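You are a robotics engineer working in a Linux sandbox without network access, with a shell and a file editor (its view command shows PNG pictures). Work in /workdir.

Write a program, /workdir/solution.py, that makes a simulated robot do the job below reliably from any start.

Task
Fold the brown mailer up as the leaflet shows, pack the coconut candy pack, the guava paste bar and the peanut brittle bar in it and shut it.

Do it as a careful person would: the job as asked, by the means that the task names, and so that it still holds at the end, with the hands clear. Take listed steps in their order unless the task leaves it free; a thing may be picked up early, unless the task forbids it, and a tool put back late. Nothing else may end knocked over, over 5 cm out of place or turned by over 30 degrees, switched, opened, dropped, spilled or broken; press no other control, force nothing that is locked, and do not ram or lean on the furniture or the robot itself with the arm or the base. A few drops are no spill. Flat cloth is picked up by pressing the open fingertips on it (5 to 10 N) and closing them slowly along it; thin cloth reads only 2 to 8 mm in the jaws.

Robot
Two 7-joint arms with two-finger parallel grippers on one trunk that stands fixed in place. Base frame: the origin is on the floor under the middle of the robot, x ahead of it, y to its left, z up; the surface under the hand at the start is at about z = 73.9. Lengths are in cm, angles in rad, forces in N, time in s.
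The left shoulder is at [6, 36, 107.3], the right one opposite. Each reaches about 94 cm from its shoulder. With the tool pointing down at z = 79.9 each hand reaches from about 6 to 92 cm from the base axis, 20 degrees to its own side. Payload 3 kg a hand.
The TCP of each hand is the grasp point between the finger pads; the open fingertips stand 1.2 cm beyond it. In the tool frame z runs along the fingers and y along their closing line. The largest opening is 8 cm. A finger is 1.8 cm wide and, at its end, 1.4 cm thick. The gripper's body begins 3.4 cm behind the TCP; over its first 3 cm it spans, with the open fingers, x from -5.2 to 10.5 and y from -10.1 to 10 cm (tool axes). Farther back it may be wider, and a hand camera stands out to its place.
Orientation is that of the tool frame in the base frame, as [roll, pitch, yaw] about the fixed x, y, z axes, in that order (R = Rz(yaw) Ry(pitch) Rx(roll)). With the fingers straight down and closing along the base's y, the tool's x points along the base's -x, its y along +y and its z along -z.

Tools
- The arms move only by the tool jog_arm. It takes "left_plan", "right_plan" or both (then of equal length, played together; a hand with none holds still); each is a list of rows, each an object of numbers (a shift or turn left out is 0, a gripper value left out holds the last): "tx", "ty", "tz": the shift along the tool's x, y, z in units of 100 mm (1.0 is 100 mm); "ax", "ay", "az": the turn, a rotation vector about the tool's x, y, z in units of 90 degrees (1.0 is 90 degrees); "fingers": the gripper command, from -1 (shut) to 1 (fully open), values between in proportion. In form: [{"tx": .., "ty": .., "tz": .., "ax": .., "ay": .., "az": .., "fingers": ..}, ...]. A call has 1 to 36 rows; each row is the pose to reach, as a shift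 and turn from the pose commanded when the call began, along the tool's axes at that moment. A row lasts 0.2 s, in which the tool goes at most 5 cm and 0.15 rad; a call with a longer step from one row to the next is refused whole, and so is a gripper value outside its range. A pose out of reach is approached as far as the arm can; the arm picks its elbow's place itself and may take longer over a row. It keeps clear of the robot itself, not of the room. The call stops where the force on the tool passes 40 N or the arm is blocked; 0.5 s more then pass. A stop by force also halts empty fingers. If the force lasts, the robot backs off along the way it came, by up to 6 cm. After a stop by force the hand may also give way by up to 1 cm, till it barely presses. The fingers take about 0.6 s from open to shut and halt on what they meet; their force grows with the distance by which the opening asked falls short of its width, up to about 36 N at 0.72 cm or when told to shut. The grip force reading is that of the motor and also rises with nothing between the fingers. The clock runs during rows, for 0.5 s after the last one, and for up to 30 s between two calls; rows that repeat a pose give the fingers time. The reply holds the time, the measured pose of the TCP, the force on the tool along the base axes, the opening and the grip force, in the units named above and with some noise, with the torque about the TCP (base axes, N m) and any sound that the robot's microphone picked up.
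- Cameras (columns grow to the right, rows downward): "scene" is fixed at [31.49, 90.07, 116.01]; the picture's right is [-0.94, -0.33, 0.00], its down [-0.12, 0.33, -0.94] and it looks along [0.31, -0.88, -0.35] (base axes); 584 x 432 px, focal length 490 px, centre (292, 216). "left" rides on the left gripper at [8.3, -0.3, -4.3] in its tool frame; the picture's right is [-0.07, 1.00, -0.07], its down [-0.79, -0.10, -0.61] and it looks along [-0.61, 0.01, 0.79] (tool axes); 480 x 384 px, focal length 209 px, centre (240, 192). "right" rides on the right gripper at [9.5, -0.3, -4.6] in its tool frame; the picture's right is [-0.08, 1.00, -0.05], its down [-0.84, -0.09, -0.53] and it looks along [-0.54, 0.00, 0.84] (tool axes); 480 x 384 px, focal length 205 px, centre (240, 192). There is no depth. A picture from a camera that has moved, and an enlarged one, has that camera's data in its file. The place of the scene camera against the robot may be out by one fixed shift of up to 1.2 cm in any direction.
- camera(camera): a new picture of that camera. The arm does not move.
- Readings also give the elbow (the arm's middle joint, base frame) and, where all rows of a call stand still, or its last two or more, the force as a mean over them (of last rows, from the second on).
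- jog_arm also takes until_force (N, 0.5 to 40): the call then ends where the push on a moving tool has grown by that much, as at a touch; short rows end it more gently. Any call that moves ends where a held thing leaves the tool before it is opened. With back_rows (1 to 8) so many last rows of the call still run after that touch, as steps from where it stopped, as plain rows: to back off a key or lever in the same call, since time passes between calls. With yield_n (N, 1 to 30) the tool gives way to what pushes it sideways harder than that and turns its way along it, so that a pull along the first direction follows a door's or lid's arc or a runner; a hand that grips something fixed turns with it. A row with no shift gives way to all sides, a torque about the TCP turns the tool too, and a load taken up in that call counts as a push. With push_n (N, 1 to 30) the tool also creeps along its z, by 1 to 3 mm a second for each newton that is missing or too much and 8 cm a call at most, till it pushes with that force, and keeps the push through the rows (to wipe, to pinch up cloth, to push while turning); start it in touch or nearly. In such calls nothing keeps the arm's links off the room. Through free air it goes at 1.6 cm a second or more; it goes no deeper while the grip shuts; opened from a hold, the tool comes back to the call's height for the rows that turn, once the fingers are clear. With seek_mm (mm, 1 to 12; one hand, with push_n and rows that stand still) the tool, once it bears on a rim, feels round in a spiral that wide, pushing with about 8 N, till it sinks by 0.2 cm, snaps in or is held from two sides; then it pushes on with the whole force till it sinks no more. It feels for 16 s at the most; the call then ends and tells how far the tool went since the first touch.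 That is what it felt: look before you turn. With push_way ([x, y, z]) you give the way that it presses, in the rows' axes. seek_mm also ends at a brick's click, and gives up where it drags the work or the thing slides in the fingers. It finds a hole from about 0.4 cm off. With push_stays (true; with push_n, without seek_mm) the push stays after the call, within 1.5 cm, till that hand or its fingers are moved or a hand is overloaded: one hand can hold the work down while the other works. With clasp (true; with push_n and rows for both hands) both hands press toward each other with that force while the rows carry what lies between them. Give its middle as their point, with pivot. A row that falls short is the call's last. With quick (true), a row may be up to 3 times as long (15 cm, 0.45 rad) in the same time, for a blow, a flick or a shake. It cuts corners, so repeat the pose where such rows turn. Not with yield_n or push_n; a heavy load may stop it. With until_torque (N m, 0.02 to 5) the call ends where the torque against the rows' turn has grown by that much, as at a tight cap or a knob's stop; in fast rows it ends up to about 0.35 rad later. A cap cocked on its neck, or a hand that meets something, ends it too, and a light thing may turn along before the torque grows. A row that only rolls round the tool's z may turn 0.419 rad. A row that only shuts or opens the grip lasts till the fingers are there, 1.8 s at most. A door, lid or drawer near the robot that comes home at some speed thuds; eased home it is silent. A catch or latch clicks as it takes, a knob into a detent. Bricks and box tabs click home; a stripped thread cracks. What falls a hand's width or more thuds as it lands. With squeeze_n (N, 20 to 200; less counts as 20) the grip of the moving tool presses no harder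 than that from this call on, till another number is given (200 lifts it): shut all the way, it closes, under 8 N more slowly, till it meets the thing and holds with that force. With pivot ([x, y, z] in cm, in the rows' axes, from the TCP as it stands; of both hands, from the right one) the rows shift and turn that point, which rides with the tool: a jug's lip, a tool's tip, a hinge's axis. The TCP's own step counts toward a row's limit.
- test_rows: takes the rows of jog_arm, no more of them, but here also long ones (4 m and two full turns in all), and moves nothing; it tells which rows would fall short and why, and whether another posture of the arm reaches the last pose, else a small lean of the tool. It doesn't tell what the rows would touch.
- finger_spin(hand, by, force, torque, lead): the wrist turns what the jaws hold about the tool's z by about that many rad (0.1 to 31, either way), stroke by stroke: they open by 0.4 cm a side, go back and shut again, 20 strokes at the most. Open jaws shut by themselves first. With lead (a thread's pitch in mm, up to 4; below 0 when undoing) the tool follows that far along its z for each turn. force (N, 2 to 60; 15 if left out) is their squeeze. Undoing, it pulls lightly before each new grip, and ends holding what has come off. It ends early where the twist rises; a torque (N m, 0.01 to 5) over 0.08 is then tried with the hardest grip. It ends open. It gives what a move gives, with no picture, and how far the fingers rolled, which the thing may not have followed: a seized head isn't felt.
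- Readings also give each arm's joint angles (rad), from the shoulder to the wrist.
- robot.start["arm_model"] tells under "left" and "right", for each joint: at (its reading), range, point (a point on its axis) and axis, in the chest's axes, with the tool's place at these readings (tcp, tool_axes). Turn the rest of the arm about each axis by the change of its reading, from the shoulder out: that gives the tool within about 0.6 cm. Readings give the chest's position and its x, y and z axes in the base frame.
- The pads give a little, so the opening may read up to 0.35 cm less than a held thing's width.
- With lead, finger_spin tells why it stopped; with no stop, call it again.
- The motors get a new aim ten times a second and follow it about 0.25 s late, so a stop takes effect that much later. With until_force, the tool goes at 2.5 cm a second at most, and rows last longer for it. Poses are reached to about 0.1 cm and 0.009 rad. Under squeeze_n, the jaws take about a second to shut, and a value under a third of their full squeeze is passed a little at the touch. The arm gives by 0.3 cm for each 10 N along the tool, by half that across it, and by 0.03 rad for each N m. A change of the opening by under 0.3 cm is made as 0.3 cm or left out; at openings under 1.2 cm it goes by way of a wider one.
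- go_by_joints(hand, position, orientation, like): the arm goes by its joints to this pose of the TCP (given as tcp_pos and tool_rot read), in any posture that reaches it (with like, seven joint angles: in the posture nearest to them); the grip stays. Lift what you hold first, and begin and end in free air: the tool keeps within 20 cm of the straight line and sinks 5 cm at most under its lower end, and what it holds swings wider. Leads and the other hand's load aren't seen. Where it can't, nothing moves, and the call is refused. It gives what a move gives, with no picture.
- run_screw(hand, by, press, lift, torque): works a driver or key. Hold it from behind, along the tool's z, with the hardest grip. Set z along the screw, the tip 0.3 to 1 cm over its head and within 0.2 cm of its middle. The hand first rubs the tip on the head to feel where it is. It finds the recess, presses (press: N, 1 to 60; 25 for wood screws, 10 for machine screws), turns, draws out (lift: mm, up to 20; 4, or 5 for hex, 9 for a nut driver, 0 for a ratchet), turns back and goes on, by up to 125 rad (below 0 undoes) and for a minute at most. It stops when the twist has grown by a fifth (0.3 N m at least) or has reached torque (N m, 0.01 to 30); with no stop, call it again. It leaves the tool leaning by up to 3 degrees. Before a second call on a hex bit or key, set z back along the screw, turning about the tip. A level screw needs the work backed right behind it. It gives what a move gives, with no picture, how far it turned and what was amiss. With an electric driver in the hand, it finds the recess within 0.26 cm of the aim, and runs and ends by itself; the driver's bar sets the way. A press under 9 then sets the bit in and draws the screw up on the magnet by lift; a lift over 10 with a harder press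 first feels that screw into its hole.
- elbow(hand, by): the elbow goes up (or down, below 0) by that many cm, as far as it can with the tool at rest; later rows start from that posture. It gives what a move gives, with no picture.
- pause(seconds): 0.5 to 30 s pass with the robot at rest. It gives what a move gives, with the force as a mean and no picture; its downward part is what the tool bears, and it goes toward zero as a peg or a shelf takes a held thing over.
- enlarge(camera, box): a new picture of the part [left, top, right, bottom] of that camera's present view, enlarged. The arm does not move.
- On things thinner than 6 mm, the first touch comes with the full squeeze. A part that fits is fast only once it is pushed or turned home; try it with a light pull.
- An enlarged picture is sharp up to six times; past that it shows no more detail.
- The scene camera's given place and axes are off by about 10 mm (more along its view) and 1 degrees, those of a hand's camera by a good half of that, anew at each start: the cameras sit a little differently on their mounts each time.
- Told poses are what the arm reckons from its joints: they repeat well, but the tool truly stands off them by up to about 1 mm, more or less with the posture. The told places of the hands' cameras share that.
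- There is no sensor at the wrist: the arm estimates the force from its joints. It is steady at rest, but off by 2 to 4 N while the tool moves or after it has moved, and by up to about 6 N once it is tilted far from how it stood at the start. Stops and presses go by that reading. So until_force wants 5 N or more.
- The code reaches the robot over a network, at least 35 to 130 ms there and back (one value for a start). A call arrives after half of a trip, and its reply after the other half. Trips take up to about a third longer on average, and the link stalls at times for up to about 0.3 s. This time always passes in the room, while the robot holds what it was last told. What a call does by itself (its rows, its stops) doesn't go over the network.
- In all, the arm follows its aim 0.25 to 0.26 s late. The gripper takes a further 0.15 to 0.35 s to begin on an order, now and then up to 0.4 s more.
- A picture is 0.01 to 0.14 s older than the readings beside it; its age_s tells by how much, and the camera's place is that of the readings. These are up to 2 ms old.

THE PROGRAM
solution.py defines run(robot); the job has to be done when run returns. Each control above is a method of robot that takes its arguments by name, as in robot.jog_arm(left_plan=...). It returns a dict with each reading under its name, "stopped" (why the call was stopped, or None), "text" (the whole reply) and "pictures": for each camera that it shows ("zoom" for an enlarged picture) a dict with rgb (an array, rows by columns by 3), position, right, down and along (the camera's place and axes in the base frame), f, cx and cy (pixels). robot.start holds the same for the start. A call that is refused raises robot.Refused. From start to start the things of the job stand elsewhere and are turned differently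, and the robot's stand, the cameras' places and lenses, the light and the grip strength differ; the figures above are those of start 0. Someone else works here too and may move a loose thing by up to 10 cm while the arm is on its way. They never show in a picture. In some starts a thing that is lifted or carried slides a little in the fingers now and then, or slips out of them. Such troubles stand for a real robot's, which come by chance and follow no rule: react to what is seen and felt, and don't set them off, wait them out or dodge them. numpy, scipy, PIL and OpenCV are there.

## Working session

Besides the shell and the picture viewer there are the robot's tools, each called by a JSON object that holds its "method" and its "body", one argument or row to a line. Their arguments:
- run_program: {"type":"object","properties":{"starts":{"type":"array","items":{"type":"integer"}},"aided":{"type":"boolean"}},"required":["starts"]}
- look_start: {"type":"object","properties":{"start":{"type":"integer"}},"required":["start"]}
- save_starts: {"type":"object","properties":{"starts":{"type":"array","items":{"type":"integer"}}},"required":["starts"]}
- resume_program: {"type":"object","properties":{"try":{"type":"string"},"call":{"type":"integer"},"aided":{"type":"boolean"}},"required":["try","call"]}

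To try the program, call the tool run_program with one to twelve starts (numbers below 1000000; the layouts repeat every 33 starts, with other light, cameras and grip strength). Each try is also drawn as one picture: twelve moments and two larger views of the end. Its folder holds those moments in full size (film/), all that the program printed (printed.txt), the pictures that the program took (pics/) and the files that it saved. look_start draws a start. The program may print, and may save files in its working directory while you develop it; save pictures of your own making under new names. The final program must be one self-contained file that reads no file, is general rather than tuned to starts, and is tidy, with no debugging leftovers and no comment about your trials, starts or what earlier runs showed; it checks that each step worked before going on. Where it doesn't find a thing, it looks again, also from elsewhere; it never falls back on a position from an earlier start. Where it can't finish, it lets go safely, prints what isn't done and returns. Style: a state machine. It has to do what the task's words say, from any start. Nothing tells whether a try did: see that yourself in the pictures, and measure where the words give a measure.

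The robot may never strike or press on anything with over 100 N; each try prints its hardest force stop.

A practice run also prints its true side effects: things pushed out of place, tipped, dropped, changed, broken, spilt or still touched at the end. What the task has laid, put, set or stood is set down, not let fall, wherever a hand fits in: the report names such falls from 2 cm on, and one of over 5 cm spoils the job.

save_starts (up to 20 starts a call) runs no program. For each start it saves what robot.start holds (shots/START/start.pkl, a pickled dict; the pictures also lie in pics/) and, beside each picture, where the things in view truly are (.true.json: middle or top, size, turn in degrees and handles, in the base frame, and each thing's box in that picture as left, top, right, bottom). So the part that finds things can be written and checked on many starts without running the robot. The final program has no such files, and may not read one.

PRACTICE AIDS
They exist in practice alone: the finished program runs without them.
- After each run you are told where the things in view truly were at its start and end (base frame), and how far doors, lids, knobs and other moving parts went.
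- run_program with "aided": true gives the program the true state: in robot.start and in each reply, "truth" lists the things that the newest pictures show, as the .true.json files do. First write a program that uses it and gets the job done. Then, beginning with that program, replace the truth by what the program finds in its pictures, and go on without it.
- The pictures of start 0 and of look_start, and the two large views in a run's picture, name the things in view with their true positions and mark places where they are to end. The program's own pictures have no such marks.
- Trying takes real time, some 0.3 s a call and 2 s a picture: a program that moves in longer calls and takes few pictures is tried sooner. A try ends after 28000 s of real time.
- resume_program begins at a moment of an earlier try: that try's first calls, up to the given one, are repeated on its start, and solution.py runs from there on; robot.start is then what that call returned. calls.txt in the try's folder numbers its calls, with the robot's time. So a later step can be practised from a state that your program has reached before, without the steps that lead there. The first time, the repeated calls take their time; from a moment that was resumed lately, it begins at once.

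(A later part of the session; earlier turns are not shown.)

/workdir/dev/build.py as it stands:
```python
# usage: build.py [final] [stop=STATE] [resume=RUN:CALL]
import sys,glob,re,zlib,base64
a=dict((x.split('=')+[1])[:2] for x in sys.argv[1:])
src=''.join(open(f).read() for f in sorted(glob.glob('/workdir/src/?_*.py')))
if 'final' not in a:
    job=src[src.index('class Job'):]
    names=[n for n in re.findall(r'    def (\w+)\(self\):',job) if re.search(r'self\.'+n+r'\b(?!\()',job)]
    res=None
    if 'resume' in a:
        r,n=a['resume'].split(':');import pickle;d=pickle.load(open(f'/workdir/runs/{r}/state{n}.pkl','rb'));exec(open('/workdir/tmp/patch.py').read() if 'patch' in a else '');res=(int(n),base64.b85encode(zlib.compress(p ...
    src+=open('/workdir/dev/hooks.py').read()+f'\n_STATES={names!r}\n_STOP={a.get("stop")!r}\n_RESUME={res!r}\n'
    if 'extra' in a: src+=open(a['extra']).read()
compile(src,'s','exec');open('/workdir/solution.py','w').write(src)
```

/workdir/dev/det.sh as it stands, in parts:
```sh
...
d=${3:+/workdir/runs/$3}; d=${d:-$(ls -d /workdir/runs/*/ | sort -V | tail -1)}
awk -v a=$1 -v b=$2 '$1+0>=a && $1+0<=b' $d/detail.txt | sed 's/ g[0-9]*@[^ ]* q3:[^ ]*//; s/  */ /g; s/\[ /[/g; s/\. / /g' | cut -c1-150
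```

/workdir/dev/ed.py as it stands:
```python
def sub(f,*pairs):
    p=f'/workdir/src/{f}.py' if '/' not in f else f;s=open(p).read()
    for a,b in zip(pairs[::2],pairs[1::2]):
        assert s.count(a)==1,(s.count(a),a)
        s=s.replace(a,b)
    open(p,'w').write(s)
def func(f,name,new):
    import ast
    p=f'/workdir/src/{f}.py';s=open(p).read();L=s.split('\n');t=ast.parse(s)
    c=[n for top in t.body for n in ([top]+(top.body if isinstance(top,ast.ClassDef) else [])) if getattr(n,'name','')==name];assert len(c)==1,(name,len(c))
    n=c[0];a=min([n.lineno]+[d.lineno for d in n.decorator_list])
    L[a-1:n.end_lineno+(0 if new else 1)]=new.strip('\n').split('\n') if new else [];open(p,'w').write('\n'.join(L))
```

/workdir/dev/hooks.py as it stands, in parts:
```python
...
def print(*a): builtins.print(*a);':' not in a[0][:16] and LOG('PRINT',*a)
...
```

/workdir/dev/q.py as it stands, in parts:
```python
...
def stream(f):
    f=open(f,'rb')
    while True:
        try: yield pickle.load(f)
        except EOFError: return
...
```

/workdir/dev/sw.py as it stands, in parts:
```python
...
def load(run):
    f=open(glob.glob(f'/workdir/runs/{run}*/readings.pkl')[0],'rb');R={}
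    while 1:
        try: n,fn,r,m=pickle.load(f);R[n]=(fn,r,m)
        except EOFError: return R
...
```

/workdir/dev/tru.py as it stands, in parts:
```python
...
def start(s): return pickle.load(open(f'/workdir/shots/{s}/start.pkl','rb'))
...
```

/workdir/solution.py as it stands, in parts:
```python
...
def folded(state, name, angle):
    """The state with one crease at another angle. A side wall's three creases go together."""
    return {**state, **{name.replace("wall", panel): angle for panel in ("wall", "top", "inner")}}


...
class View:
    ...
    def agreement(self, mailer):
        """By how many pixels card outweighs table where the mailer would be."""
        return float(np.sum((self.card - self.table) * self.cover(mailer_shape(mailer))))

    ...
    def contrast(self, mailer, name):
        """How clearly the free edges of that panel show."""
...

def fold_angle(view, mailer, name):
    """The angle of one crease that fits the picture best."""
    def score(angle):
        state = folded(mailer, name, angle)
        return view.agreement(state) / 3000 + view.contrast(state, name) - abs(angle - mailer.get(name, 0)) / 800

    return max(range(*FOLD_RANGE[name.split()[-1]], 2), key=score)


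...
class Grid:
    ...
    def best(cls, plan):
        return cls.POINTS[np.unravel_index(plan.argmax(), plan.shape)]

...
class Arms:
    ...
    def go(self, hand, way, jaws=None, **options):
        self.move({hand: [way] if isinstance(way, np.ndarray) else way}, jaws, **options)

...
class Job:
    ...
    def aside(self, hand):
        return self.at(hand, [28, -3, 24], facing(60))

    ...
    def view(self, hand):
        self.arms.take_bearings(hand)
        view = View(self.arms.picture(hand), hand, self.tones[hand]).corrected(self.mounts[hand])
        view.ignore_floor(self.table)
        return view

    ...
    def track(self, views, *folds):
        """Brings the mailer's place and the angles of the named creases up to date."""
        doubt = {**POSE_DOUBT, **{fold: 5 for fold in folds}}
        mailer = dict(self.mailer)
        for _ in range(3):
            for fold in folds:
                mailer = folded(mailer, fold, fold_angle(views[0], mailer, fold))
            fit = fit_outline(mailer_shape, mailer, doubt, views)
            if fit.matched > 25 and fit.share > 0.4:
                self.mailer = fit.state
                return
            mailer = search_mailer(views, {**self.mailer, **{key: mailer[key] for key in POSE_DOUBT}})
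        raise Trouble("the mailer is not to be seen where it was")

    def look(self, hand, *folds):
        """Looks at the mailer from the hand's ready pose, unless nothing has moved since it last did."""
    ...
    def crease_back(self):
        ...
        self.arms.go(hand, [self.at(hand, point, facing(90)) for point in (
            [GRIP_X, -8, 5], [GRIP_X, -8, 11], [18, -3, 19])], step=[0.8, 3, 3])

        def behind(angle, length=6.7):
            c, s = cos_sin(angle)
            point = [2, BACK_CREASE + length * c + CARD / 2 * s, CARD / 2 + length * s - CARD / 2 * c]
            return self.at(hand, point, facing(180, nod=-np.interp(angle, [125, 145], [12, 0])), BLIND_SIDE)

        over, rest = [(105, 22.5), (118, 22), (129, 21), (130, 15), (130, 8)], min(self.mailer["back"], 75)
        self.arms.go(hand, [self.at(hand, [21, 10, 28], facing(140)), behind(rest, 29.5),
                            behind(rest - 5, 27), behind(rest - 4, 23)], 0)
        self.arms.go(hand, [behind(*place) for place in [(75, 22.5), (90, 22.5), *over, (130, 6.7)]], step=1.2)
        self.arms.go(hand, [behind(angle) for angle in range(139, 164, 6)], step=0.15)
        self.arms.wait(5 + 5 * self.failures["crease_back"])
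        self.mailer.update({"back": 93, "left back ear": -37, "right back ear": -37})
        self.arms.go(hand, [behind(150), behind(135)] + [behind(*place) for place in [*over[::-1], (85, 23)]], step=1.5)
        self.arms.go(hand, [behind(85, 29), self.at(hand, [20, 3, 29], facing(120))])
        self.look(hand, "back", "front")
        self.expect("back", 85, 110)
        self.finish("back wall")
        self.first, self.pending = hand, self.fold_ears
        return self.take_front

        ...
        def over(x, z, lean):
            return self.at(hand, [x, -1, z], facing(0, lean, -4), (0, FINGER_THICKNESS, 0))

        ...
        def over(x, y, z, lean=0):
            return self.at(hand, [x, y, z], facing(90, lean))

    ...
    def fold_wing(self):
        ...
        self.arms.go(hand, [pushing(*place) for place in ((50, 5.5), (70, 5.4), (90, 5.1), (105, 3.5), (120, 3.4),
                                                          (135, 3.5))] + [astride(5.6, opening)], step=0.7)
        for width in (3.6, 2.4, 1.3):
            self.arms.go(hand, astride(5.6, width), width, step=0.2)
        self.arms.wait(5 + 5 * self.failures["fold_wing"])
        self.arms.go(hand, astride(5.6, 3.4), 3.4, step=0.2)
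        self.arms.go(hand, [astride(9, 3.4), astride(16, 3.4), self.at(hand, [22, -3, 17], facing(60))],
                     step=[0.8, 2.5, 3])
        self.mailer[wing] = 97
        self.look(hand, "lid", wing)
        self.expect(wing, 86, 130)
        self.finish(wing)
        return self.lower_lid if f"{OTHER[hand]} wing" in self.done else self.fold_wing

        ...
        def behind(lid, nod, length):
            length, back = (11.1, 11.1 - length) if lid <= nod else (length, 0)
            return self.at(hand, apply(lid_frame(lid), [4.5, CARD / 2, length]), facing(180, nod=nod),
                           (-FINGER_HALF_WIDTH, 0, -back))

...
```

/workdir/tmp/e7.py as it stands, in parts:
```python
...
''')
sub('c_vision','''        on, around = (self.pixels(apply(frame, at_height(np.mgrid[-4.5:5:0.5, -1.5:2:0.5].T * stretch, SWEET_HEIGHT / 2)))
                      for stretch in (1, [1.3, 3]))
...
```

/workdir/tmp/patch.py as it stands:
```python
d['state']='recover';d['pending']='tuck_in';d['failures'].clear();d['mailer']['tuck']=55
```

```bash
cd /workdir && cat dev/q.py; cat > tmp/q6.py <<'EOF'
import sys;sys.path.insert(0,'/workdir/dev')
from q import stream
import glob,os,re,numpy as np
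np.set_printoptions(precision=2,suppress=True,linewidth=200)
for d in sorted(glob.glob('runs/1[12][0-9]_start*')):
    if not os.path.exists(d+'/readings.pkl') or 'start94' in d: continue
    L=open(d+'/log.txt').read()
    st={int(n):(h,f) for n,h,f in re.findall(r'! (\d+) \w+ .*?\((\w+) hand\).*?limit at (\d+)',L)}
    R=list(stream(d+'/readings.pkl'))
    for n,fn,r,m in R:
        if n in st: print(os.path.basename(d),n,fn,st[n],np.array(r[st[n][0]+'_joint angles']))
out=[]
for d in sorted(glob.glob('runs/1[12][0-9]_start*')):
    if not os.path.exists(d+'/readings.pkl') or 'start94' in d: continue
    for n,fn,r,m in stream(d+'/readings.pkl'):
        if fn=='crease_back' and min(r['left_tcp_pos'][2],r['right_tcp_pos'][2])<m['z']+2.5:
            h=min(('left','right'),key=lambda h:r[h+'_tcp_pos'][2]);out.append((round(r[h+'_joint angles'][5],2),round(r[h+'_joint angles'][4],2),os.path.basename(d).replace('_start','/')));break
print(sorted(out))
EOF
python3 tmp/q6.py; python3 -c "
import pickle,glob
d=pickle.load(open(glob.glob('/workdir/shots/*/start.pkl')[0],'rb'));print(d['arm_model']['left']['range'])"
```

```text
import pickle,sys,glob,numpy as np
np.set_printoptions(precision=2,suppress=True,linewidth=200)
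def stream(f):
    f=open(f,'rb')
    while True:
        try: yield pickle.load(f)
        except EOFError: return
def rundir(r=None):
    return sorted(glob.glob(f'/workdir/runs/{r or ""}*'))[-1]
if __name__=='__main__':
    a,b=int(sys.argv[1]),int(sys.argv[2])
    for n,fn,r,m in stream(rundir(sys.argv[3] if len(sys.argv)>3 else None)+'/readings.pkl'):
        if a<=n<=b: print(n,fn[:10],*[np.array(r[h+k]).round(d) for h in('left','right') for k,d in(('_joint angles',2),('_elbow',0))])
112_start79 65 pinch ('right', '40') [ 0.43  0.43  0.02  2.48  1.4   0.38 -2.52]
115_start72 15 feel_table ('left', '42') [ 0.39  0.35  0.01  2.75 -0.06  0.04 -0.74]
115_start72 84 lift_front ('right', '40') [-0.14  0.67  0.89  2.48  1.25 -0.17 -2.24]
115_start72 112 crease_back ('left', '52') [ 1.75  0.34 -0.89  2.75 -0.85 -0.02  0.2 ]
115_start72 123 crease_back ('left', '58') [ 1.79  0.37 -0.94  2.71 -1.1  -0.03  0.45]
115_start74 101 pinch ('right', '40') [ 0.1   0.51  0.51  2.44  1.31  0.12 -2.32]
115_start74 381 tuck_in ('right', '40') [ 1.18  0.3  -0.97  2.72  1.67  1.17 -2.81]
115_start80 163 raise_wall ('left', '40') [-2.08 -0.48  2.3   2.88  1.98  1.12  0.11]
115_start96 218 roll_wall ('left', '51') [ 0.84  0.25 -0.08  2.57  0.16  0.29  0.58]
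115_start96 227 roll_wall ('left', '50') [ 0.94  0.21 -0.19  2.59  0.22  0.32  0.53]
118_start84 317 pinch ('left', '41') [-0.03  0.39  0.82  2.63  0.87 -0.01 -1.72]
119_start83 113 crease_back ('left', '73') [ 1.52  0.46 -0.84  2.55 -1.2  -0.07  0.43]
120_start68 87 pinch ('left', '40') [-0.    0.7   0.59  2.33  0.18  0.02 -1.3 ]
120_start70 383 tuck_in ('right', '40') [-0.08  0.31  0.4   2.53  1.62  0.79 -2.77]
120_start81 99 lift_front ('right', '40') [ 0.58  0.48 -0.05  2.33  1.25  0.41 -2.31]
120_start81 102 lift_front ('right', '40') [ 0.58  0.48 -0.04  2.34  1.25  0.41 -2.31]
120_start91 100 lift_front ('right', '40') [-0.06  0.62  0.7   2.46  0.5  -0.05 -1.53]
121_start81 21 feel_table ('right', '40') [ 0.31  0.38  0.05  2.65 -0.17  0.12 -0.66]
121_start81 99 lift_front ('right', '40') [ 0.57  0.48 -0.04  2.34  1.26  0.42 -2.32]
121_start87 24 feel_table ('right', '40') [ 0.16  0.44  0.18  2.54 -0.41  0.19 -0.48]
125_start101 122 crease_back ('left', '68') [-0.04  0.47  0.52  2.6   0.56  0.02 -1.71]
125_start104 84 lift_front ('right', '40') [-0.17  0.42  0.59  2.58  1.08  0.2  -2.37]
125_start114 140 crease_back ('right', '40') [ 0.11  0.36  0.25  2.61  0.95  0.21 -2.29]
125_start114 469 tuck_in ('right', '40') [ 0.38  0.2  -0.05  2.64  1.57  0.94 -2.78]
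125_start128 359 pinch ('left', '40') [ 0.56  0.3   0.23  2.51  1.19  0.2  -1.96]
[(-0.09, -0.56, '115/72'), (-0.08, 1.0, '112/82'), (-0.01, 0.56, '118/96'), (0.0, 1.37, '119/87'), (0.01, 0.57, '125/101'), (0.01, 0.72, '120/68'), (0.02, 0.79, '119/68'), (0.06, 1.19, '118/89'), (0.08, 0.83, '115/74'), (0.09, 0.62, '125/116'), (0.09, 0.88, '125/107'), (0.1, 0.54, '120/91'), (0.11, 0.57, '120/70'), (0.12, 0.6, '120/76'), (0.12, 0.78, '118/67'), (0.12, 1.33, '123/122'), (0.13, 0.78, '120/88'), (0.14, 0.81, '119/66'), (0.15, 0.86, '120/90'), (0.15, 0.98, '118/93'), (0.15, 1.38, '118/77'), (0.15, 1.38, '125/122'), (0.16, 0.86, '120/98'), (0.18, 0.86, '120/81'), (0.2, 1.11, '120/73'), (0.21, 0.96, '125/114'), (0.22, 0.39, '112/75'), (0.22, 0.66, '111/86'), (0.23, 0.4, '119/69'), (0.24, 0.94, '125/104'), (0.24, 1.05, '119/97'), (0.25, 1.02, '119/83'), (0.27, 1.11, '125/128'), (0.28, 1.05, '112/79'), (0.29, 1.2, '119/78'), (0.3, 0.59, '118/85'), (0.34, 1.13, '119/80'), (0.35, -0.6, '114/75'), (0.43, 1.4, '118/84'), (0.46, 1.26, '115/80'), (0.79, 1.67, '115/96')]
[[-2.86234, 2.86234], [-1.72788, 1.72788], [-2.86234, 2.86234], [0.10472, 3.03687], [-2.86234, 2.86234], [-0.57596, 3.12414], [-3.64774, 2.07694]]
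```

```bash
cd /workdir && for r in 125_start104 125_start107 125_start114 125_start116 125_start122 125_start128 119_start83 120_start68 118_start96; do echo "== $r"; grep " crease_back " runs/$r/detail.txt | sed 's/ g[0-9]*@[^ ]* q3:[^ ]*//; s/  */ /g; s/\[ /[/g; s/\. / /g; s/crease_back//' | sed -n 4,7p | cut -c1-130; done
```

```text
== 125_start104
124  L[-2 0.8 7.1]F[0 0 -1]w0.0 rF[-2 -1 24] BW=129 lid=3 [0.09 -0.08 0.0 0.1]
125  L[-1.9 2.3 5.2]F[-1 1 1]w0.0 rF[-2 -1 25] BW=130 lid=1 [0.11 0.12 0.0 -0.3]
126  L[-1.9 0.7 3.6]F[-7 9 27]w0.0 rF[0 0 24] BW=150 LBE=-31 RBE=-31 [0.11 -0.08 0.0 0.3]
127  lF[-3 2 8] rF[0 -1 24] BW=160 FW=48 LBE=-69 RBE=-69 [0.12 -0.05 0.0 0.2]
== 125_start107
176  L[-2.1 0.6 7 ]F[2 -2 1]w0.0 rF[-3 -4 21] BW=131 FW=51 lid=3 [0.04 0.05 -0.0 0.2]
177  L[-2 2.3 5.2]F[1 0 2]w0.0 rF[-2 -3 20] lid=1 [0.04 0.13 -0.0 -0.1]
178  L[-2 0.6 3.5]F[-4 6 28]w0.0 rF[-2 -2 19] BW=151 LBE=-33 RBE=-33 [0.04 0.03 -0.0 0.2]
179  lF[-1 2 8] rF[-2 -3 20] BW=160 FW=47 LBE=-71 RBE=-71 [0.05 0.03 -0.0 0.2]
== 125_start114
140  L[-1.9 -4.8 14.1]F[0 1 0]w0.0 rF[1 0 -1] BW=124 lid=5 [0.06 -0.83 0.0 1.9]
 ! 140  {'stopped': 'stopped in row 30 (right hand): the force on the tool passed its limit at 40 N (the readings are from after t
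141  lF[0 1 0] R[21.1 -0 0.5]F[-2 -4 23]w5.98 [0.03 -1.02 0.0 2.5]
142  L[-2 2.2 5.4]F[0 3 0]w0.0 rF[-2 -4 23] lid=0 [0.03 -0.92 0.0 2.2]
== 125_start116
115  L[-2.1 0.7 7 ]F[0 0 4]w0.0 rF[0 -6 21] BW=130 lid=3 [0.09 0.05 -0.1 -0.1]
116  L[-2 2.2 5.1]F[1 -2 3]w0.0 rF[0 -5 22] BW=133 lid=1 [0.09 0.24 -0.1 -0.4]
117  L[-2 0.6 3.5]F[-7 6 31]w0.0 rF[1 -4 21] BW=151 LBE=-33 RBE=-33 [0.11 -0.02 -0.1 0.4]
118  lF[-2 0 11] rF[0 -4 21] BW=160 FW=47 LBE=-71 RBE=-71 [0.10 -0.00 -0.1 0.4]
== 125_start122
102  L[-2 0.7 7.1]F[-1 0 2]w0.0 rF[-2 -2 23] BW=130 lid=4 [-0.05 0.11 -0.0 0.1]
103  L[-2.1 2.3 5.3]F[-1 1 3]w0.0 rF[-1 -2 23] lid=2 [-0.03 0.14 -0.0 -0.0]
104  L[-2 0.6 3.5]F[-7 9 30]w0.0 rF[-1 -1 22] BW=151 LBE=-33 RBE=-33 [-0.05 0.01 -0.0 0.1]
105  lF[-2 3 9] rF[-1 -2 22] BW=160 FW=46 LBE=-71 RBE=-71 [-0.05 0.02 -0.0 0.0]
== 125_start128
132  L[-2 1.4 6.2]F[1 -1 2]w0.0 rF[0 -3 21] BW=131 lid=2 [0.13 0.02 -0.0 -0.2]
133  L[-2 2.3 5.2]F[0 0 3]w0.0 rF[-1 -3 20] BW=133 [0.16 0.34 -0.0 -0.9]
134  L[-1.9 0.6 3.5]F[-6 7 31]w0.0 rF[0 -2 19] BW=152 LBE=-34 RBE=-34 [0.14 0.10 -0.0 -0.2]
135  lF[-3 1 10] rF[0 -2 20] BW=160 FW=47 LBE=-72 lid=0 RBE=-72 [0.14 0.10 -0.0 -0.2]
== 119_start83
114  L[-7.1 -8.4 4 ]F[-2 1 3]w0.25 rF[0 1 2] FW=54 [-0.13 0.16 -0.1 0.3]
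116  L[-18 -3 19.]F[-2 1 0]w3.95 rF[1 0 2] [-0.14 -0.10 -0.1 1.1]
117  L[-2.1 19.5 19 ]F[-2 0 1]w0.0 rF[0 1 2] FW=44 [-0.15 -0.12 -0.1 1.1]
118  L[-2 0.8 7.1]F[-1 1 1]w0.0 rF[0 -1 3] BW=129 lid=3 [-0.15 -0.02 -0.1 0.9]
== 120_start68
119  lF[0 -4 22] R[2.2 0.7 6.9]F[1 0 1]w0.0 BW=131 FW=51 lid=3 RBE=0 [0.01 0.03 -0.0 0.1]
120  lF[1 -3 21] R[2.2 2.2 5 ]F[-1 1 1]w0.0 BW=134 lid=1 [0.01 0.32 -0.0 0.6]
121  lF[0 -2 20] R[2.1 0.6 3.4]F[8 7 34]w0.0 BW=153 LBE=-38 RBE=-38 [0.00 0.09 -0.0 0.1]
122  lF[0 -2 20] rF[3 4 12] BW=161 FW=46 LBE=-74 RBE=-74 [0.00 0.09 -0.0 0.1]
== 118_start96
156  lF[-1 -2 17] R[2 19.4 18.8]F[0 -2 0]w0.0 [0.01 0.03 0.0 -0.1]
157  lF[0 -2 17] R[2.1 0.7 7 ]F[1 0 1]w0.0 BW=130 lid=3 [0.01 0.06 0.0 -0.0]
158  lF[0 -2 17] R[2.1 2.4 5.2]F[2 0 2]w0.0 BW=131 lid=1 RBE=0 [0.00 0.29 -0.1 0.6]
159  lF[-1 -2 16] R[2 0.7 3.5]F[6 6 30]w0.0 BW=151 LBE=-33 RBE=-33 [0.01 0.09 -0.1 -0.1]
```

```bash
cd /workdir && python3 - <<'EOF'
import sys; sys.path.insert(0,'/workdir/dev')
from ed import *
sub('c_vision','''def fold_angle(view, mailer, name):
    """The angle of one crease that fits the picture best."""
    def score(angle):
        state = folded(mailer, name, angle)
        return view.agreement(state) / 3000 + view.contrast(state, name) - abs(angle - mailer.get(name, 0)) / 800
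''','''def fold_angle(views, mailer, name):
    """The angle of one crease that fits the pictures best."""
    def score(angle):
        state = folded(mailer, name, angle)
        fits = [view.agreement(state) / 3000 + view.contrast(state, name) for view in views]
        return np.mean(fits) - abs(angle - mailer.get(name, 0)) / 800
''')
sub('f_job','fold_angle(views[0], mailer, fold)','fold_angle(views, mailer, fold)')
sub('f_job','''        self.mailer[wing] = 97
        self.look(hand, "lid", wing)
''','''        self.mailer[wing] = 97
        self.arms.go(hand, self.aside(hand), 8)
        self.track([self.view(hand), self.look(hand, "lid")], wing)
''')
sub('f_job','''        over, rest = [(105, 22.5), (118, 22), (129, 21), (130, 15), (130, 8)], min(self.mailer["back"], 75)
''','''        over, rest = [(105, 22.5), (118, 22), (129, 21)], min(self.mailer["back"], 75)
''')
sub('f_job','''        self.arms.go(hand, [behind(*place) for place in [(75, 22.5), (90, 22.5), *over, (130, 6.7)]], step=1.2)
        self.arms.go(hand, [behind(angle) for angle in range(139, 164, 6)], step=0.15)
''','''        self.arms.go(hand, [behind(*place) for place in [(75, 22.5), (90, 22.5), *over]], step=1.2)
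        self.arms.go(hand, [behind(130, length) for length in (17, 9, 6.7)], step=[0.4, 1.2, 0.2])
        self.arms.go(hand, [behind(angle) for angle in range(139, 164, 6)], step=0.15)
''')
sub('f_job','''        self.arms.go(hand, [behind(150), behind(135)] + [behind(*place) for place in [*over[::-1], (85, 23)]], step=1.5)
''','''        self.arms.go(hand, [behind(150), behind(135), behind(130, 8)]
                     + [behind(*place) for place in [*over[::-1], (85, 23)]], step=1.5)
''')
EOF
cp -r src tmp/src_v9; python3 dev/build.py; tail -4 solution.py | cut -c1-200; for l in 5 6 11 14 16 18 20 10 2 29 23 26; do echo -n "$((132+l)) "; done
```

```text
_STATES=['recover', 'catch_front', 'give_up', 'survey', 'feel_table', 'plan_slide', 'park_sweet', 'slide_blank', 'lift_front', 'draw_to_work', 'fold_back', 'move_on', 'crease_back', 'take_front', 'res
_STOP=None
_RESUME=None
137 138 143 146 148 150 152 142 134 161 155 158 
```

{"method": "run_program", "body": {
  "starts": [104,105,110,113,82,84,86,76,101,72,83,59],
  "aided": true
}}

```text
start 104: the program ran to its end; ended at 914 s after 464 calls; force stops 2, the hardest at 40 N; side effects: none; picture: runs/128_start104/film.png
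truly, at the start (base frame, cm): brown mailer middle [40.9, -10.7, 75.1], turned -113.0 degrees; coconut candy pack middle [55.7, -37.6, 75.7]; brown mailer inside top [41.3, -10.8, 75.2], turned -113.0 degrees; guava paste bar middle [51.2, -50.9, 75.7], turned -14.0 degrees; peanut brittle bar middle [48.5, 28.0, 75.7], turned 22.0 degrees; brown mailer left outer wall middle [46.3, 1.8, 75.1], turned to -0.0 degrees (shut 90.0, open 0.0); brown mailer left back ear middle [54.2, -3.2, 75.1], turned to 0.0 degrees (shut 90.0, open 0.0); brown mailer left wall top middle [47.9, 5.6, 75.1], turned to 0.0 degrees (shut 90.0, open 0.0); brown mailer left inner wall middle [49.4, 9.3, 75.1], turned to 0.0 degrees (shut 90.0, open 0.0); brown mailer left front ear middle [37.1, 4.0, 75.1], turned to -0.0 degrees (shut 90.0, open 0.0); brown mailer back wall middle [49.6, -14.4, 75.1], turned to -0.0 degrees (shut 90.0, open 0.0); brown mailer left lid wing middle [62.5, -7.4, 75.1], turned to 0.0 degrees (shut 90.0, open 0.0); brown mailer front wall middle [32.3, -7.0, 75.1], turned to -0.0 degrees (shut 90.0, open 0.0); brown mailer lid middle [58.1, -18.0, 75.1], turned to -0.0 degrees (shut 90.0, open 0.0); brown mailer right lid wing middle [53.5, -28.5, 75.1], turned to 0.0 degrees (shut 90.0, open 0.0); brown mailer right back ear middle [44.7, -25.4, 75.1], turned to 0.0 degrees (shut 90.0, open 0.0)
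truly, at the end (base frame, cm): brown mailer right wall top middle [39.7, -20.0, 82.6], turned to 89.1 degrees (shut 90.0, open 0.0); brown mailer left wall top middle [37.5, -1.0, 82.6], turned to 89.5 degrees (shut 90.0, open 0.0); brown mailer right outer wall middle [39.7, -20.3, 78.8], turned to 89.6 degrees (shut 90.0, open 0.0); brown mailer left lid wing middle [37.9, -2.2, 79.6], turned to 96.6 degrees (shut 90.0, open 0.0); brown mailer right inner wall middle [39.6, -19.6, 78.9], turned to 90.4 degrees (shut 90.0, open 0.0); brown mailer left outer wall middle [37.5, -0.7, 78.8], turned to 89.6 degrees (shut 90.0, open 0.0); brown mailer left inner wall middle [37.6, -1.4, 78.9], turned to 90.0 degrees (shut 90.0, open 0.0); brown mailer lid middle [38.6, -10.5, 82.4], turned to 91.1 degrees (shut 90.0, open 0.0); brown mailer front wall middle [32.9, -11.1, 78.8], turned to 89.3 degrees (shut 90.0, open 0.0); brown mailer tuck flap middle [33.2, -11.1, 78.7], turned to 88.5 degrees (shut 90.0, open 0.0); brown mailer back wall middle [44.2, -9.9, 78.8], turned to 91.0 degrees (shut 90.0, open 0.0)
truly, parts that move: brown mailer left outer wall turns from 90 (shut) to 0 (open) degrees: -0 at the start, -1.5 to 90.3 on the way, 89.6 at the end; brown mailer left back ear turns from 90 (shut) to 0 (open) degrees: 0 at the start, -69 to 153.5 on the way, 89.5 at the end; brown mailer left wall top turns from 90 (shut) to 0 (open) degrees: 0 at the start, 0 to 99.4 on the way, 89.5 at the end; brown mailer left inner wall turns from 90 (shut) to 0 (open) degrees: 0 at the start, 0 to 99.9 on the way, 90 at the end; brown mailer left front ear turns from 90 (shut) to 0 (open) degrees: -0 at the start, -0 to 148.1 on the way, 89.5 at the end; brown mailer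 back wall turns from 90 (shut) to 0 (open) degrees: -0 at the start, -0 to 159.6 on the way, 91 at the end; brown mailer left lid wing turns from 90 (shut) to 0 (open) degrees: 0 at the start, 0 to 164.5 on the way, 96.6 at the end; brown mailer front wall turns from 90 (shut) to 0 (open) degrees: -0 at the start, -42.3 to 90.5 on the way, 89.3 at the end
lift_front: the left hand has missed the front wall
lift_front: the mailer does not lie at the table's edge
The mailer is packed and shut.

start 105: the program ran to its end; ended at 825 s after 405 calls; force stops 3, the hardest at 71 N; side effects: none; picture: runs/128_start105/film.png
truly, at the start (base frame, cm): brown mailer middle [41.4, -2.8, 74.3], turned -110.0 degrees; coconut candy pack middle [46.5, 42.3, 75.0]; brown mailer inside top [41.8, -3.0, 74.5], turned -110.0 degrees; guava paste bar middle [44.9, -30.5, 75.0], turned -99.0 degrees; peanut brittle bar middle [66.4, -28.1, 75.0], turned 175.0 degrees; brown mailer right lid wing middle [54.8, -20.0, 74.3], turned to 0.0 degrees (shut 90.0, open 0.0); brown mailer right back ear middle [45.9, -17.3, 74.3], turned to 0.0 degrees (shut 90.0, open 0.0); brown mailer lid middle [58.9, -9.3, 74.3], turned to -0.0 degrees (shut 90.0, open 0.0); brown mailer back wall middle [50.2, -6.1, 74.3], turned to -0.0 degrees (shut 90.0, open 0.0); brown mailer tuck flap middle [67.2, -12.4, 74.3], turned to -0.0 degrees (shut 90.0, open 0.0); brown mailer right outer wall middle [36.7, -15.6, 74.3], turned to -0.0 degrees (shut 90.0, open 0.0); brown mailer right wall top middle [35.3, -19.4, 74.3], turned to 0.0 degrees (shut 90.0, open 0.0); brown mailer right inner wall middle [33.9, -23.2, 74.3], turned to 0.0 degrees (shut 90.0, open 0.0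); brown mailer left inner wall middle [48.9, 17.5, 74.3], turned to 0.0 degrees (shut 90.0, open 0.0); leaflet middle [80.6, 20.7, 87.4], turned -89.0 degrees; brown mailer left wall top middle [47.5, 13.8, 74.3], turned to 0.0 degrees (shut 90.0, open 0.0)
truly, at the end (base frame, cm): brown mailer right wall top middle [45.8, -11.1, 81.8], turned to 88.0 degrees (shut 90.0, open 0.0); brown mailer left wall top middle [46.1, 7.9, 81.8], turned to 88.5 degrees (shut 90.0, open 0.0); brown mailer right outer wall middle [45.8, -11.5, 78.1], turned to 89.6 degrees (shut 90.0, open 0.0); brown mailer left lid wing middle [46.3, 6.7, 78.8], turned to 97.1 degrees (shut 90.0, open 0.0); brown mailer right inner wall middle [45.8, -10.8, 78.2], turned to 91.5 degrees (shut 90.0, open 0.0); brown mailer left outer wall middle [46.1, 8.2, 78.1], turned to 89.6 degrees (shut 90.0, open 0.0); brown mailer left inner wall middle [46.1, 7.5, 78.1], turned to 90.9 degrees (shut 90.0, open 0.0); brown mailer lid middle [46.0, -1.6, 81.6], turned to 91.1 degrees (shut 90.0, open 0.0); brown mailer front wall middle [40.3, -1.5, 78.0], turned to 89.3 degrees (shut 90.0, open 0.0); brown mailer tuck flap middle [40.6, -1.5, 78.0], turned to 88.5 degrees (shut 90.0, open 0.0); brown mailer back wall middle [51.5, -1.7, 78.1], turned to 91.0 degrees (shut 90.0, open 0.0); leaflet middle [80.6, 20.7, 87.4], turned -89.0 degrees
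truly, parts that move: brown mailer right lid wing turns from 90 (shut) to 0 (open) degrees: 0 at the start, 0 to 164.8 on the way, 96.6 at the end; brown mailer right back ear turns from 90 (shut) to 0 (open) degrees: 0 at the start, -70.2 to 152.3 on the way, 89.5 at the end; brown mailer lid turns from 90 (shut) to 0 (open) degrees: -0 at the start, -84.1 to 91.1 on the way, 91.1 at the end; brown mailer back wall turns from 90 (shut) to 0 (open) degrees: -0 at the start, -0.1 to 160 on the way, 91 at the end; brown mailer tuck flap turns from 90 (shut) to 0 (open) degrees: -0 at the start, -0 to 114.2 on the way, 88.5 at the end; brown mailer right outer wall turns from 90 (shut) to 0 (open) degrees: -0 at the start, -0.1 to 90.4 on the way, 89.6 at the end; brown mailer right wall top turns from 90 (shut) to 0 (open) degrees: 0 at the start, -0.2 to 89.9 on the way, 88 at the end; brown mailer right inner wall turns from 90 (shut) to 0 (open) degrees: 0 at the start, 0 to 111.3 on the way, 91.5 at the end
The mailer is packed and shut.

start 110: the program ran to its end; ended at 830 s after 400 calls; force stops 0; side effects: none; picture: runs/128_start110/film.png
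truly, at the start (base frame, cm): brown mailer middle [43.4, 2.5, 74.2], turned -116.0 degrees; coconut candy pack middle [63.5, -41.3, 74.9]; brown mailer inside top [43.8, 2.4, 74.4], turned -116.0 degrees; guava paste bar middle [41.8, 30.6, 74.9], turned -33.0 degrees; peanut brittle bar middle [59.2, -31.0, 74.9], turned 159.0 degrees; brown mailer left back ear middle [57.0, 9.3, 74.2], turned to 0.0 degrees (shut 90.0, open 0.0); brown mailer left lid wing middle [65.1, 4.7, 74.2], turned to 0.0 degrees (shut 90.0, open 0.0); brown mailer left wall top middle [51.2, 18.4, 74.2], turned to 0.0 degrees (shut 90.0, open 0.0); brown mailer left inner wall middle [53.0, 22.0, 74.2], turned to 0.0 degrees (shut 90.0, open 0.0); brown mailer left outer wall middle [49.4, 14.7, 74.2], turned to -0.0 degrees (shut 90.0, open 0.0); brown mailer back wall middle [51.9, -1.6, 74.2], turned to -0.0 degrees (shut 90.0, open 0.0); brown mailer lid middle [60.1, -5.7, 74.2], turned to -0.0 degrees (shut 90.0, open 0.0); brown mailer tuck flap middle [68.1, -9.6, 74.2], turned to -0.0 degrees (shut 90.0, open 0.0); leaflet middle [73.6, 40.0, 87.3], turned -95.0 degrees; brown mailer left front ear middle [40.4, 17.4, 74.2], turned to -0.0 degrees (shut 90.0, open 0.0); brown mailer right lid wing middle [55.0, -16.0, 74.2], turned to 0.0 degrees (shut 90.0, open 0.0)
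truly, at the end (base frame, cm): brown mailer right wall top middle [38.8, -11.2, 81.7], turned to 88.8 degrees (shut 90.0, open 0.0); brown mailer left wall top middle [39.1, 7.8, 81.7], turned to 88.6 degrees (shut 90.0, open 0.0); brown mailer left lid wing middle [39.2, 6.7, 78.9], turned to 96.9 degrees (shut 90.0, open 0.0); brown mailer right inner wall middle [38.8, -10.8, 78.1], turned to 90.7 degrees (shut 90.0, open 0.0); brown mailer left outer wall middle [39.1, 8.2, 78.0], turned to 89.6 degrees (shut 90.0, open 0.0); brown mailer left inner wall middle [39.1, 7.5, 78.1], turned to 90.9 degrees (shut 90.0, open 0.0); brown mailer lid middle [39.0, -1.7, 81.7], turned to 89.5 degrees (shut 90.0, open 0.0); brown mailer tuck flap middle [33.5, -1.6, 78.2], turned to 90.2 degrees (shut 90.0, open 0.0); brown mailer front wall middle [33.2, -1.6, 78.0], turned to 89.3 degrees (shut 90.0, open 0.0); brown mailer back wall middle [44.5, -1.8, 78.0], turned to 91.0 degrees (shut 90.0, open 0.0)
truly, parts that move: brown mailer left back ear turns from 90 (shut) to 0 (open) degrees: 0 at the start, -68.8 to 152.8 on the way, 89.5 at the end; brown mailer left lid wing turns from 90 (shut) to 0 (open) degrees: 0 at the start, 0 to 165 on the way, 96.9 at the end; brown mailer left wall top turns from 90 (shut) to 0 (open) degrees: 0 at the start, 0 to 99.5 on the way, 88.6 at the end; brown mailer left inner wall turns from 90 (shut) to 0 (open) degrees: 0 at the start, 0 to 110.3 on the way, 90.9 at the end; brown mailer left outer wall turns from 90 (shut) to 0 (open) degrees: -0 at the start, -1.8 to 90.3 on the way, 89.6 at the end; brown mailer back wall turns from 90 (shut) to 0 (open) degrees: -0 at the start, -0 to 159.5 on the way, 91 at the end; brown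 mailer lid turns from 90 (shut) to 0 (open) degrees: -0 at the start, -84.9 to 89.5 on the way, 89.5 at the end; brown mailer tuck flap turns from 90 (shut) to 0 (open) degrees: -0 at the start, -0.2 to 114.3 on the way, 90.2 at the end
The mailer is packed and shut.

start 113: the program ran to its end; ended at 883 s after 413 calls; force stops 0; side effects: none; picture: runs/128_start113/film.png
truly, at the start (base frame, cm): brown mailer middle [57.0, -20.9, 73.4], turned -26.0 degrees; coconut candy pack middle [46.6, -54.4, 74.1]; brown mailer inside top [57.2, -20.5, 73.5], turned -26.0 degrees; guava paste bar middle [30.6, 34.8, 74.1], turned -108.0 degrees; peanut brittle bar middle [58.1, -44.5, 74.1], turned -99.0 degrees; brown mailer left back ear middle [50.2, -7.4, 73.4], turned to 0.0 degrees (shut 90.0, open 0.0); brown mailer left lid wing middle [54.7, 0.8, 73.4], turned to 0.0 degrees (shut 90.0, open 0.0); brown mailer left outer wall middle [44.8, -15.0, 73.4], turned to -0.0 degrees (shut 90.0, open 0.0); brown mailer left wall top middle [41.1, -13.3, 73.4], turned to 0.0 degrees (shut 90.0, open 0.0); brown mailer left inner wall middle [37.5, -11.5, 73.4], turned to 0.0 degrees (shut 90.0, open 0.0); brown mailer back wall middle [61.1, -12.4, 73.4], turned to -0.0 degrees (shut 90.0, open 0.0); brown mailer lid middle [65.1, -4.1, 73.4], turned to -0.0 degrees (shut 90.0, open 0.0); brown mailer front wall middle [53.0, -29.4, 73.4], turned to 0.0 degrees (shut 90.0, open 0.0); brown mailer left front ear middle [42.2, -24.1, 73.4], turned to -0.0 degrees (shut 90.0, open 0.0); brown mailer tuck flap middle [68.9, 3.9, 73.4], turned to -0.0 degrees (shut 90.0, open 0.0); brown mailer right front ear middle [63.9, -34.5, 73.4],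 turned to -0.0 degrees (shut 90.0, open 0.0)
truly, at the end (base frame, cm): brown mailer left wall top middle [38.4, 6.9, 80.9], turned to 88.3 degrees (shut 90.0, open 0.0); brown mailer left lid wing middle [38.8, 6.0, 77.9], turned to 93.9 degrees (shut 90.0, open 0.0); brown mailer left outer wall middle [38.3, 7.3, 77.2], turned to 89.6 degrees (shut 90.0, open 0.0); brown mailer left inner wall middle [38.5, 6.6, 77.2], turned to 91.1 degrees (shut 90.0, open 0.0); brown mailer lid middle [40.3, -2.4, 80.7], turned to 90.9 degrees (shut 90.0, open 0.0); brown mailer tuck flap middle [35.0, -3.5, 77.1], turned to 88.7 degrees (shut 90.0, open 0.0); brown mailer front wall middle [34.7, -3.5, 77.1], turned to 89.3 degrees (shut 90.0, open 0.0); brown mailer back wall middle [45.8, -1.3, 77.2], turned to 91.0 degrees (shut 90.0, open 0.0); brown mailer right wall top middle [42.2, -11.7, 80.9], turned to 88.2 degrees (shut 90.0, open 0.0); brown mailer right lid wing middle [42.1, -10.6, 77.9], turned to 96.6 degrees (shut 90.0, open 0.0); brown mailer right inner wall middle [42.1, -11.3, 77.2], turned to 91.3 degrees (shut 90.0, open 0.0); brown mailer right outer wall middle [42.3, -12.0, 77.2], turned to 89.6 degrees (shut 90.0, open 0.0)
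truly, parts that move: brown mailer left back ear turns from 90 (shut) to 0 (open) degrees: 0 at the start, -69.9 to 153.3 on the way, 89.5 at the end; brown mailer left lid wing turns from 90 (shut) to 0 (open) degrees: 0 at the start, 0 to 163.7 on the way, 93.9 at the end; brown mailer left outer wall turns from 90 (shut) to 0 (open) degrees: -0 at the start, -1.8 to 90.3 on the way, 89.6 at the end; brown mailer left wall top turns from 90 (shut) to 0 (open) degrees: 0 at the start, 0 to 99.5 on the way, 88.3 at the end; brown mailer left inner wall turns from 90 (shut) to 0 (open) degrees: 0 at the start, 0 to 99.6 on the way, 91.1 at the end; brown mailer back wall turns from 90 (shut) to 0 (open) degrees: -0 at the start, -0 to 159.9 on the way, 91 at the end; brown mailer lid turns from 90 (shut) to 0 (open) degrees: -0 at the start, -87 to 90.9 on the way, 90.9 at the end; brown mailer front wall turns from 90 (shut) to 0 (open) degrees: 0 at the start, -43.9 to 90.8 on the way, 89.3 at the end
pack_sweet: stopped in row 4 (right hand): the held thing left the tool; the commanded pose is now the measured one
The mailer is packed and shut.

start 82: the program ran to its end; ended at 828 s after 393 calls; force stops 1, the hardest at 40 N; side effects: none; picture: runs/128_start82/film.png
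truly, at the start (base frame, cm): brown mailer middle [39.9, -0.6, 73.4], turned -60.0 degrees; coconut candy pack middle [73.7, -25.8, 74.1]; brown mailer inside top [40.3, -0.4, 73.5], turned -60.0 degrees; guava paste bar middle [56.8, -39.5, 74.1], turned 118.0 degrees; peanut brittle bar middle [33.5, 26.7, 74.1], turned 0.0 degrees; brown mailer right inner wall middle [50.8, -19.4, 73.4], turned to 0.0 degrees (shut 90.0, open 0.0); brown mailer right wall top middle [48.8, -15.9, 73.4], turned to 0.0 degrees (shut 90.0, open 0.0); brown mailer right outer wall middle [46.7, -12.4, 73.4], turned to -0.0 degrees (shut 90.0, open 0.0); brown mailer right front ear middle [37.9, -15.7, 73.4], turned to -0.0 degrees (shut 90.0, open 0.0); brown mailer lid middle [56.1, 8.7, 73.4], turned to -0.0 degrees (shut 90.0, open 0.0); brown mailer tuck flap middle [63.8, 13.1, 73.4], turned to -0.0 degrees (shut 90.0, open 0.0); brown mailer right back ear middle [54.0, -6.4, 73.4], turned to 0.0 degrees (shut 90.0, open 0.0); brown mailer left lid wing middle [50.3, 18.6, 73.4], turned to 0.0 degrees (shut 90.0, open 0.0); brown mailer back wall middle [48.1, 4.1, 73.4], turned to -0.0 degrees (shut 90.0, open 0.0); brown mailer right lid wing middle [61.8, -1.3, 73.4], turned to 0.0 degrees (shut 90.0, open 0.0); brown mailer left back ear middle [41.9, 14.4, 73.4], turned to 0.0 degrees (shut 90.0, open 0.0)
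truly, at the end (base frame, cm): brown mailer right wall top middle [37.5, -11.8, 80.9], turned to 88.5 degrees (shut 90.0, open 0.0); brown mailer left wall top middle [37.4, 7.2, 80.9], turned to 89.6 degrees (shut 90.0, open 0.0); brown mailer right outer wall middle [37.5, -12.2, 77.2], turned to 89.6 degrees (shut 90.0, open 0.0); brown mailer right inner wall middle [37.5, -11.4, 77.2], turned to 90.9 degrees (shut 90.0, open 0.0); brown mailer left lid wing middle [37.6, 6.1, 77.9], turned to 96.3 degrees (shut 90.0, open 0.0); brown mailer left outer wall middle [37.4, 7.6, 77.2], turned to 89.6 degrees (shut 90.0, open 0.0); brown mailer lid middle [37.5, -2.3, 80.7], turned to 90.8 degrees (shut 90.0, open 0.0); brown mailer left inner wall middle [37.4, 6.8, 77.2], turned to 89.9 degrees (shut 90.0, open 0.0); brown mailer tuck flap middle [32.1, -2.3, 77.1], turned to 88.8 degrees (shut 90.0, open 0.0); brown mailer front wall middle [31.8, -2.3, 77.1], turned to 89.3 degrees (shut 90.0, open 0.0); brown mailer back wall middle [43.1, -2.3, 77.2], turned to 91.0 degrees (shut 90.0, open 0.0)
truly, parts that move: brown mailer right inner wall turns from 90 (shut) to 0 (open) degrees: 0 at the start, 0 to 104.6 on the way, 90.9 at the end; brown mailer right wall top turns from 90 (shut) to 0 (open) degrees: 0 at the start, -0.2 to 93.2 on the way, 88.5 at the end; brown mailer right outer wall turns from 90 (shut) to 0 (open) degrees: -0 at the start, -1.1 to 90.4 on the way, 89.6 at the end; brown mailer right front ear turns from 90 (shut) to 0 (open) degrees: -0 at the start, -0 to 150.2 on the way, 89.5 at the end; brown mailer lid turns from 90 (shut) to 0 (open) degrees: -0 at the start, -86 to 90.8 on the way, 90.8 at the end; brown mailer tuck flap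 turns from 90 (shut) to 0 (open) degrees: -0 at the start, -0 to 114.3 on the way, 88.8 at the end; brown mailer right back ear turns from 90 (shut) to 0 (open) degrees: 0 at the start, -70.9 to 154.1 on the way, 89.5 at the end; brown mailer left lid wing turns from 90 (shut) to 0 (open) degrees: 0 at the start, 0 to 164.6 on the way, 96.3 at the end
The mailer is packed and shut.

start 84: the program ran to its end; ended at 847 s after 417 calls; force stops 1, the hardest at 40 N; side effects: none; picture: runs/128_start84/film.png
truly, at the start (base frame, cm): brown mailer middle [52.1, -16.3, 74.6], turned 5.0 degrees; coconut candy pack middle [62.3, -42.7, 75.3]; brown mailer inside top [52.0, -15.9, 74.7], turned 5.0 degrees; guava paste bar middle [36.8, 29.1, 75.2], turned -102.0 degrees; peanut brittle bar middle [45.7, -46.9, 75.3], turned 146.0 degrees; brown mailer lid middle [50.4, 2.3, 74.6], turned to -0.0 degrees (shut 90.0, open 0.0); brown mailer tuck flap middle [49.6, 11.1, 74.6], turned to -0.0 degrees (shut 90.0, open 0.0); brown mailer left lid wing middle [39.0, 1.2, 74.6], turned to 0.0 degrees (shut 90.0, open 0.0); brown mailer back wall middle [51.2, -6.9, 74.6], turned to -0.0 degrees (shut 90.0, open 0.0); brown mailer right lid wing middle [61.9, 3.3, 74.6], turned to 0.0 degrees (shut 90.0, open 0.0); brown mailer left back ear middle [39.3, -8.1, 74.6], turned to 0.0 degrees (shut 90.0, open 0.0); brown mailer right back ear middle [63.2, -6.0, 74.6], turned to 0.0 degrees (shut 90.0, open 0.0); brown mailer front wall middle [52.9, -25.6, 74.6], turned to 0.0 degrees (shut 90.0, open 0.0); brown mailer left front ear middle [40.9, -26.6, 74.6], turned to -0.0 degrees (shut 90.0, open 0.0); brown mailer right front ear middle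 [64.9, -24.4, 74.6], turned to -0.0 degrees (shut 90.0, open 0.0); brown mailer left outer wall middle [38.5, -17.5, 74.6], turned to -0.0 degrees (shut 90.0, open 0.0)
truly, at the end (base frame, cm): brown mailer right wall top middle [45.3, -11.4, 82.1], turned to 88.3 degrees (shut 90.0, open 0.0); brown mailer left wall top middle [45.6, 7.7, 82.1], turned to 88.5 degrees (shut 90.0, open 0.0); brown mailer right outer wall middle [45.3, -11.7, 78.3], turned to 89.6 degrees (shut 90.0, open 0.0); brown mailer left lid wing middle [45.7, 6.6, 79.2], turned to 95.7 degrees (shut 90.0, open 0.0); brown mailer right inner wall middle [45.3, -11.0, 78.4], turned to 91.1 degrees (shut 90.0, open 0.0); brown mailer left outer wall middle [45.6, 8.0, 78.3], turned to 89.6 degrees (shut 90.0, open 0.0); brown mailer left inner wall middle [45.6, 7.3, 78.4], turned to 90.9 degrees (shut 90.0, open 0.0); brown mailer lid middle [45.5, -1.8, 82.0], turned to 90.1 degrees (shut 90.0, open 0.0); brown mailer tuck flap middle [40.0, -1.8, 78.4], turned to 89.6 degrees (shut 90.0, open 0.0); brown mailer front wall middle [39.7, -1.8, 78.3], turned to 89.3 degrees (shut 90.0, open 0.0); brown mailer back wall middle [51.0, -1.9, 78.3], turned to 91.0 degrees (shut 90.0, open 0.0)
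truly, parts that move: brown mailer lid turns from 90 (shut) to 0 (open) degrees: -0 at the start, -86.4 to 90.1 on the way, 90.1 at the end; brown mailer tuck flap turns from 90 (shut) to 0 (open) degrees: -0 at the start, -0.2 to 114.3 on the way, 89.6 at the end; brown mailer left lid wing turns from 90 (shut) to 0 (open) degrees: 0 at the start, 0 to 166.4 on the way, 95.7 at the end; brown mailer back wall turns from 90 (shut) to 0 (open) degrees: -0 at the start, -0 to 159.7 on the way, 91 at the end; brown mailer right lid wing turns from 90 (shut) to 0 (open) degrees: 0 at the start, 0 to 164.2 on the way, 96.2 at the end; brown mailer left back ear turns from 90 (shut) to 0 (open) degrees: 0 at the start, -69.4 to 153.7 on the way, 89.5 at the end; brown mailer right back ear turns from 90 (shut) to 0 (open) degrees: 0 at the start, -69.4 to 149 on the way, 89.5 at the end; brown mailer front wall turns from 90 (shut) to 0 (open) degrees: 0 at the start, -42.5 to 90.5 on the way, 89.3 at the end
pack_sweet: stopped in row 7 (left hand): the held thing left the tool; the commanded pose is now the measured one
The mailer is packed and shut.

start 86: the program ran to its end; ended at 842 s after 403 calls; force stops 0; side effects: none; picture: runs/128_start86/film.png
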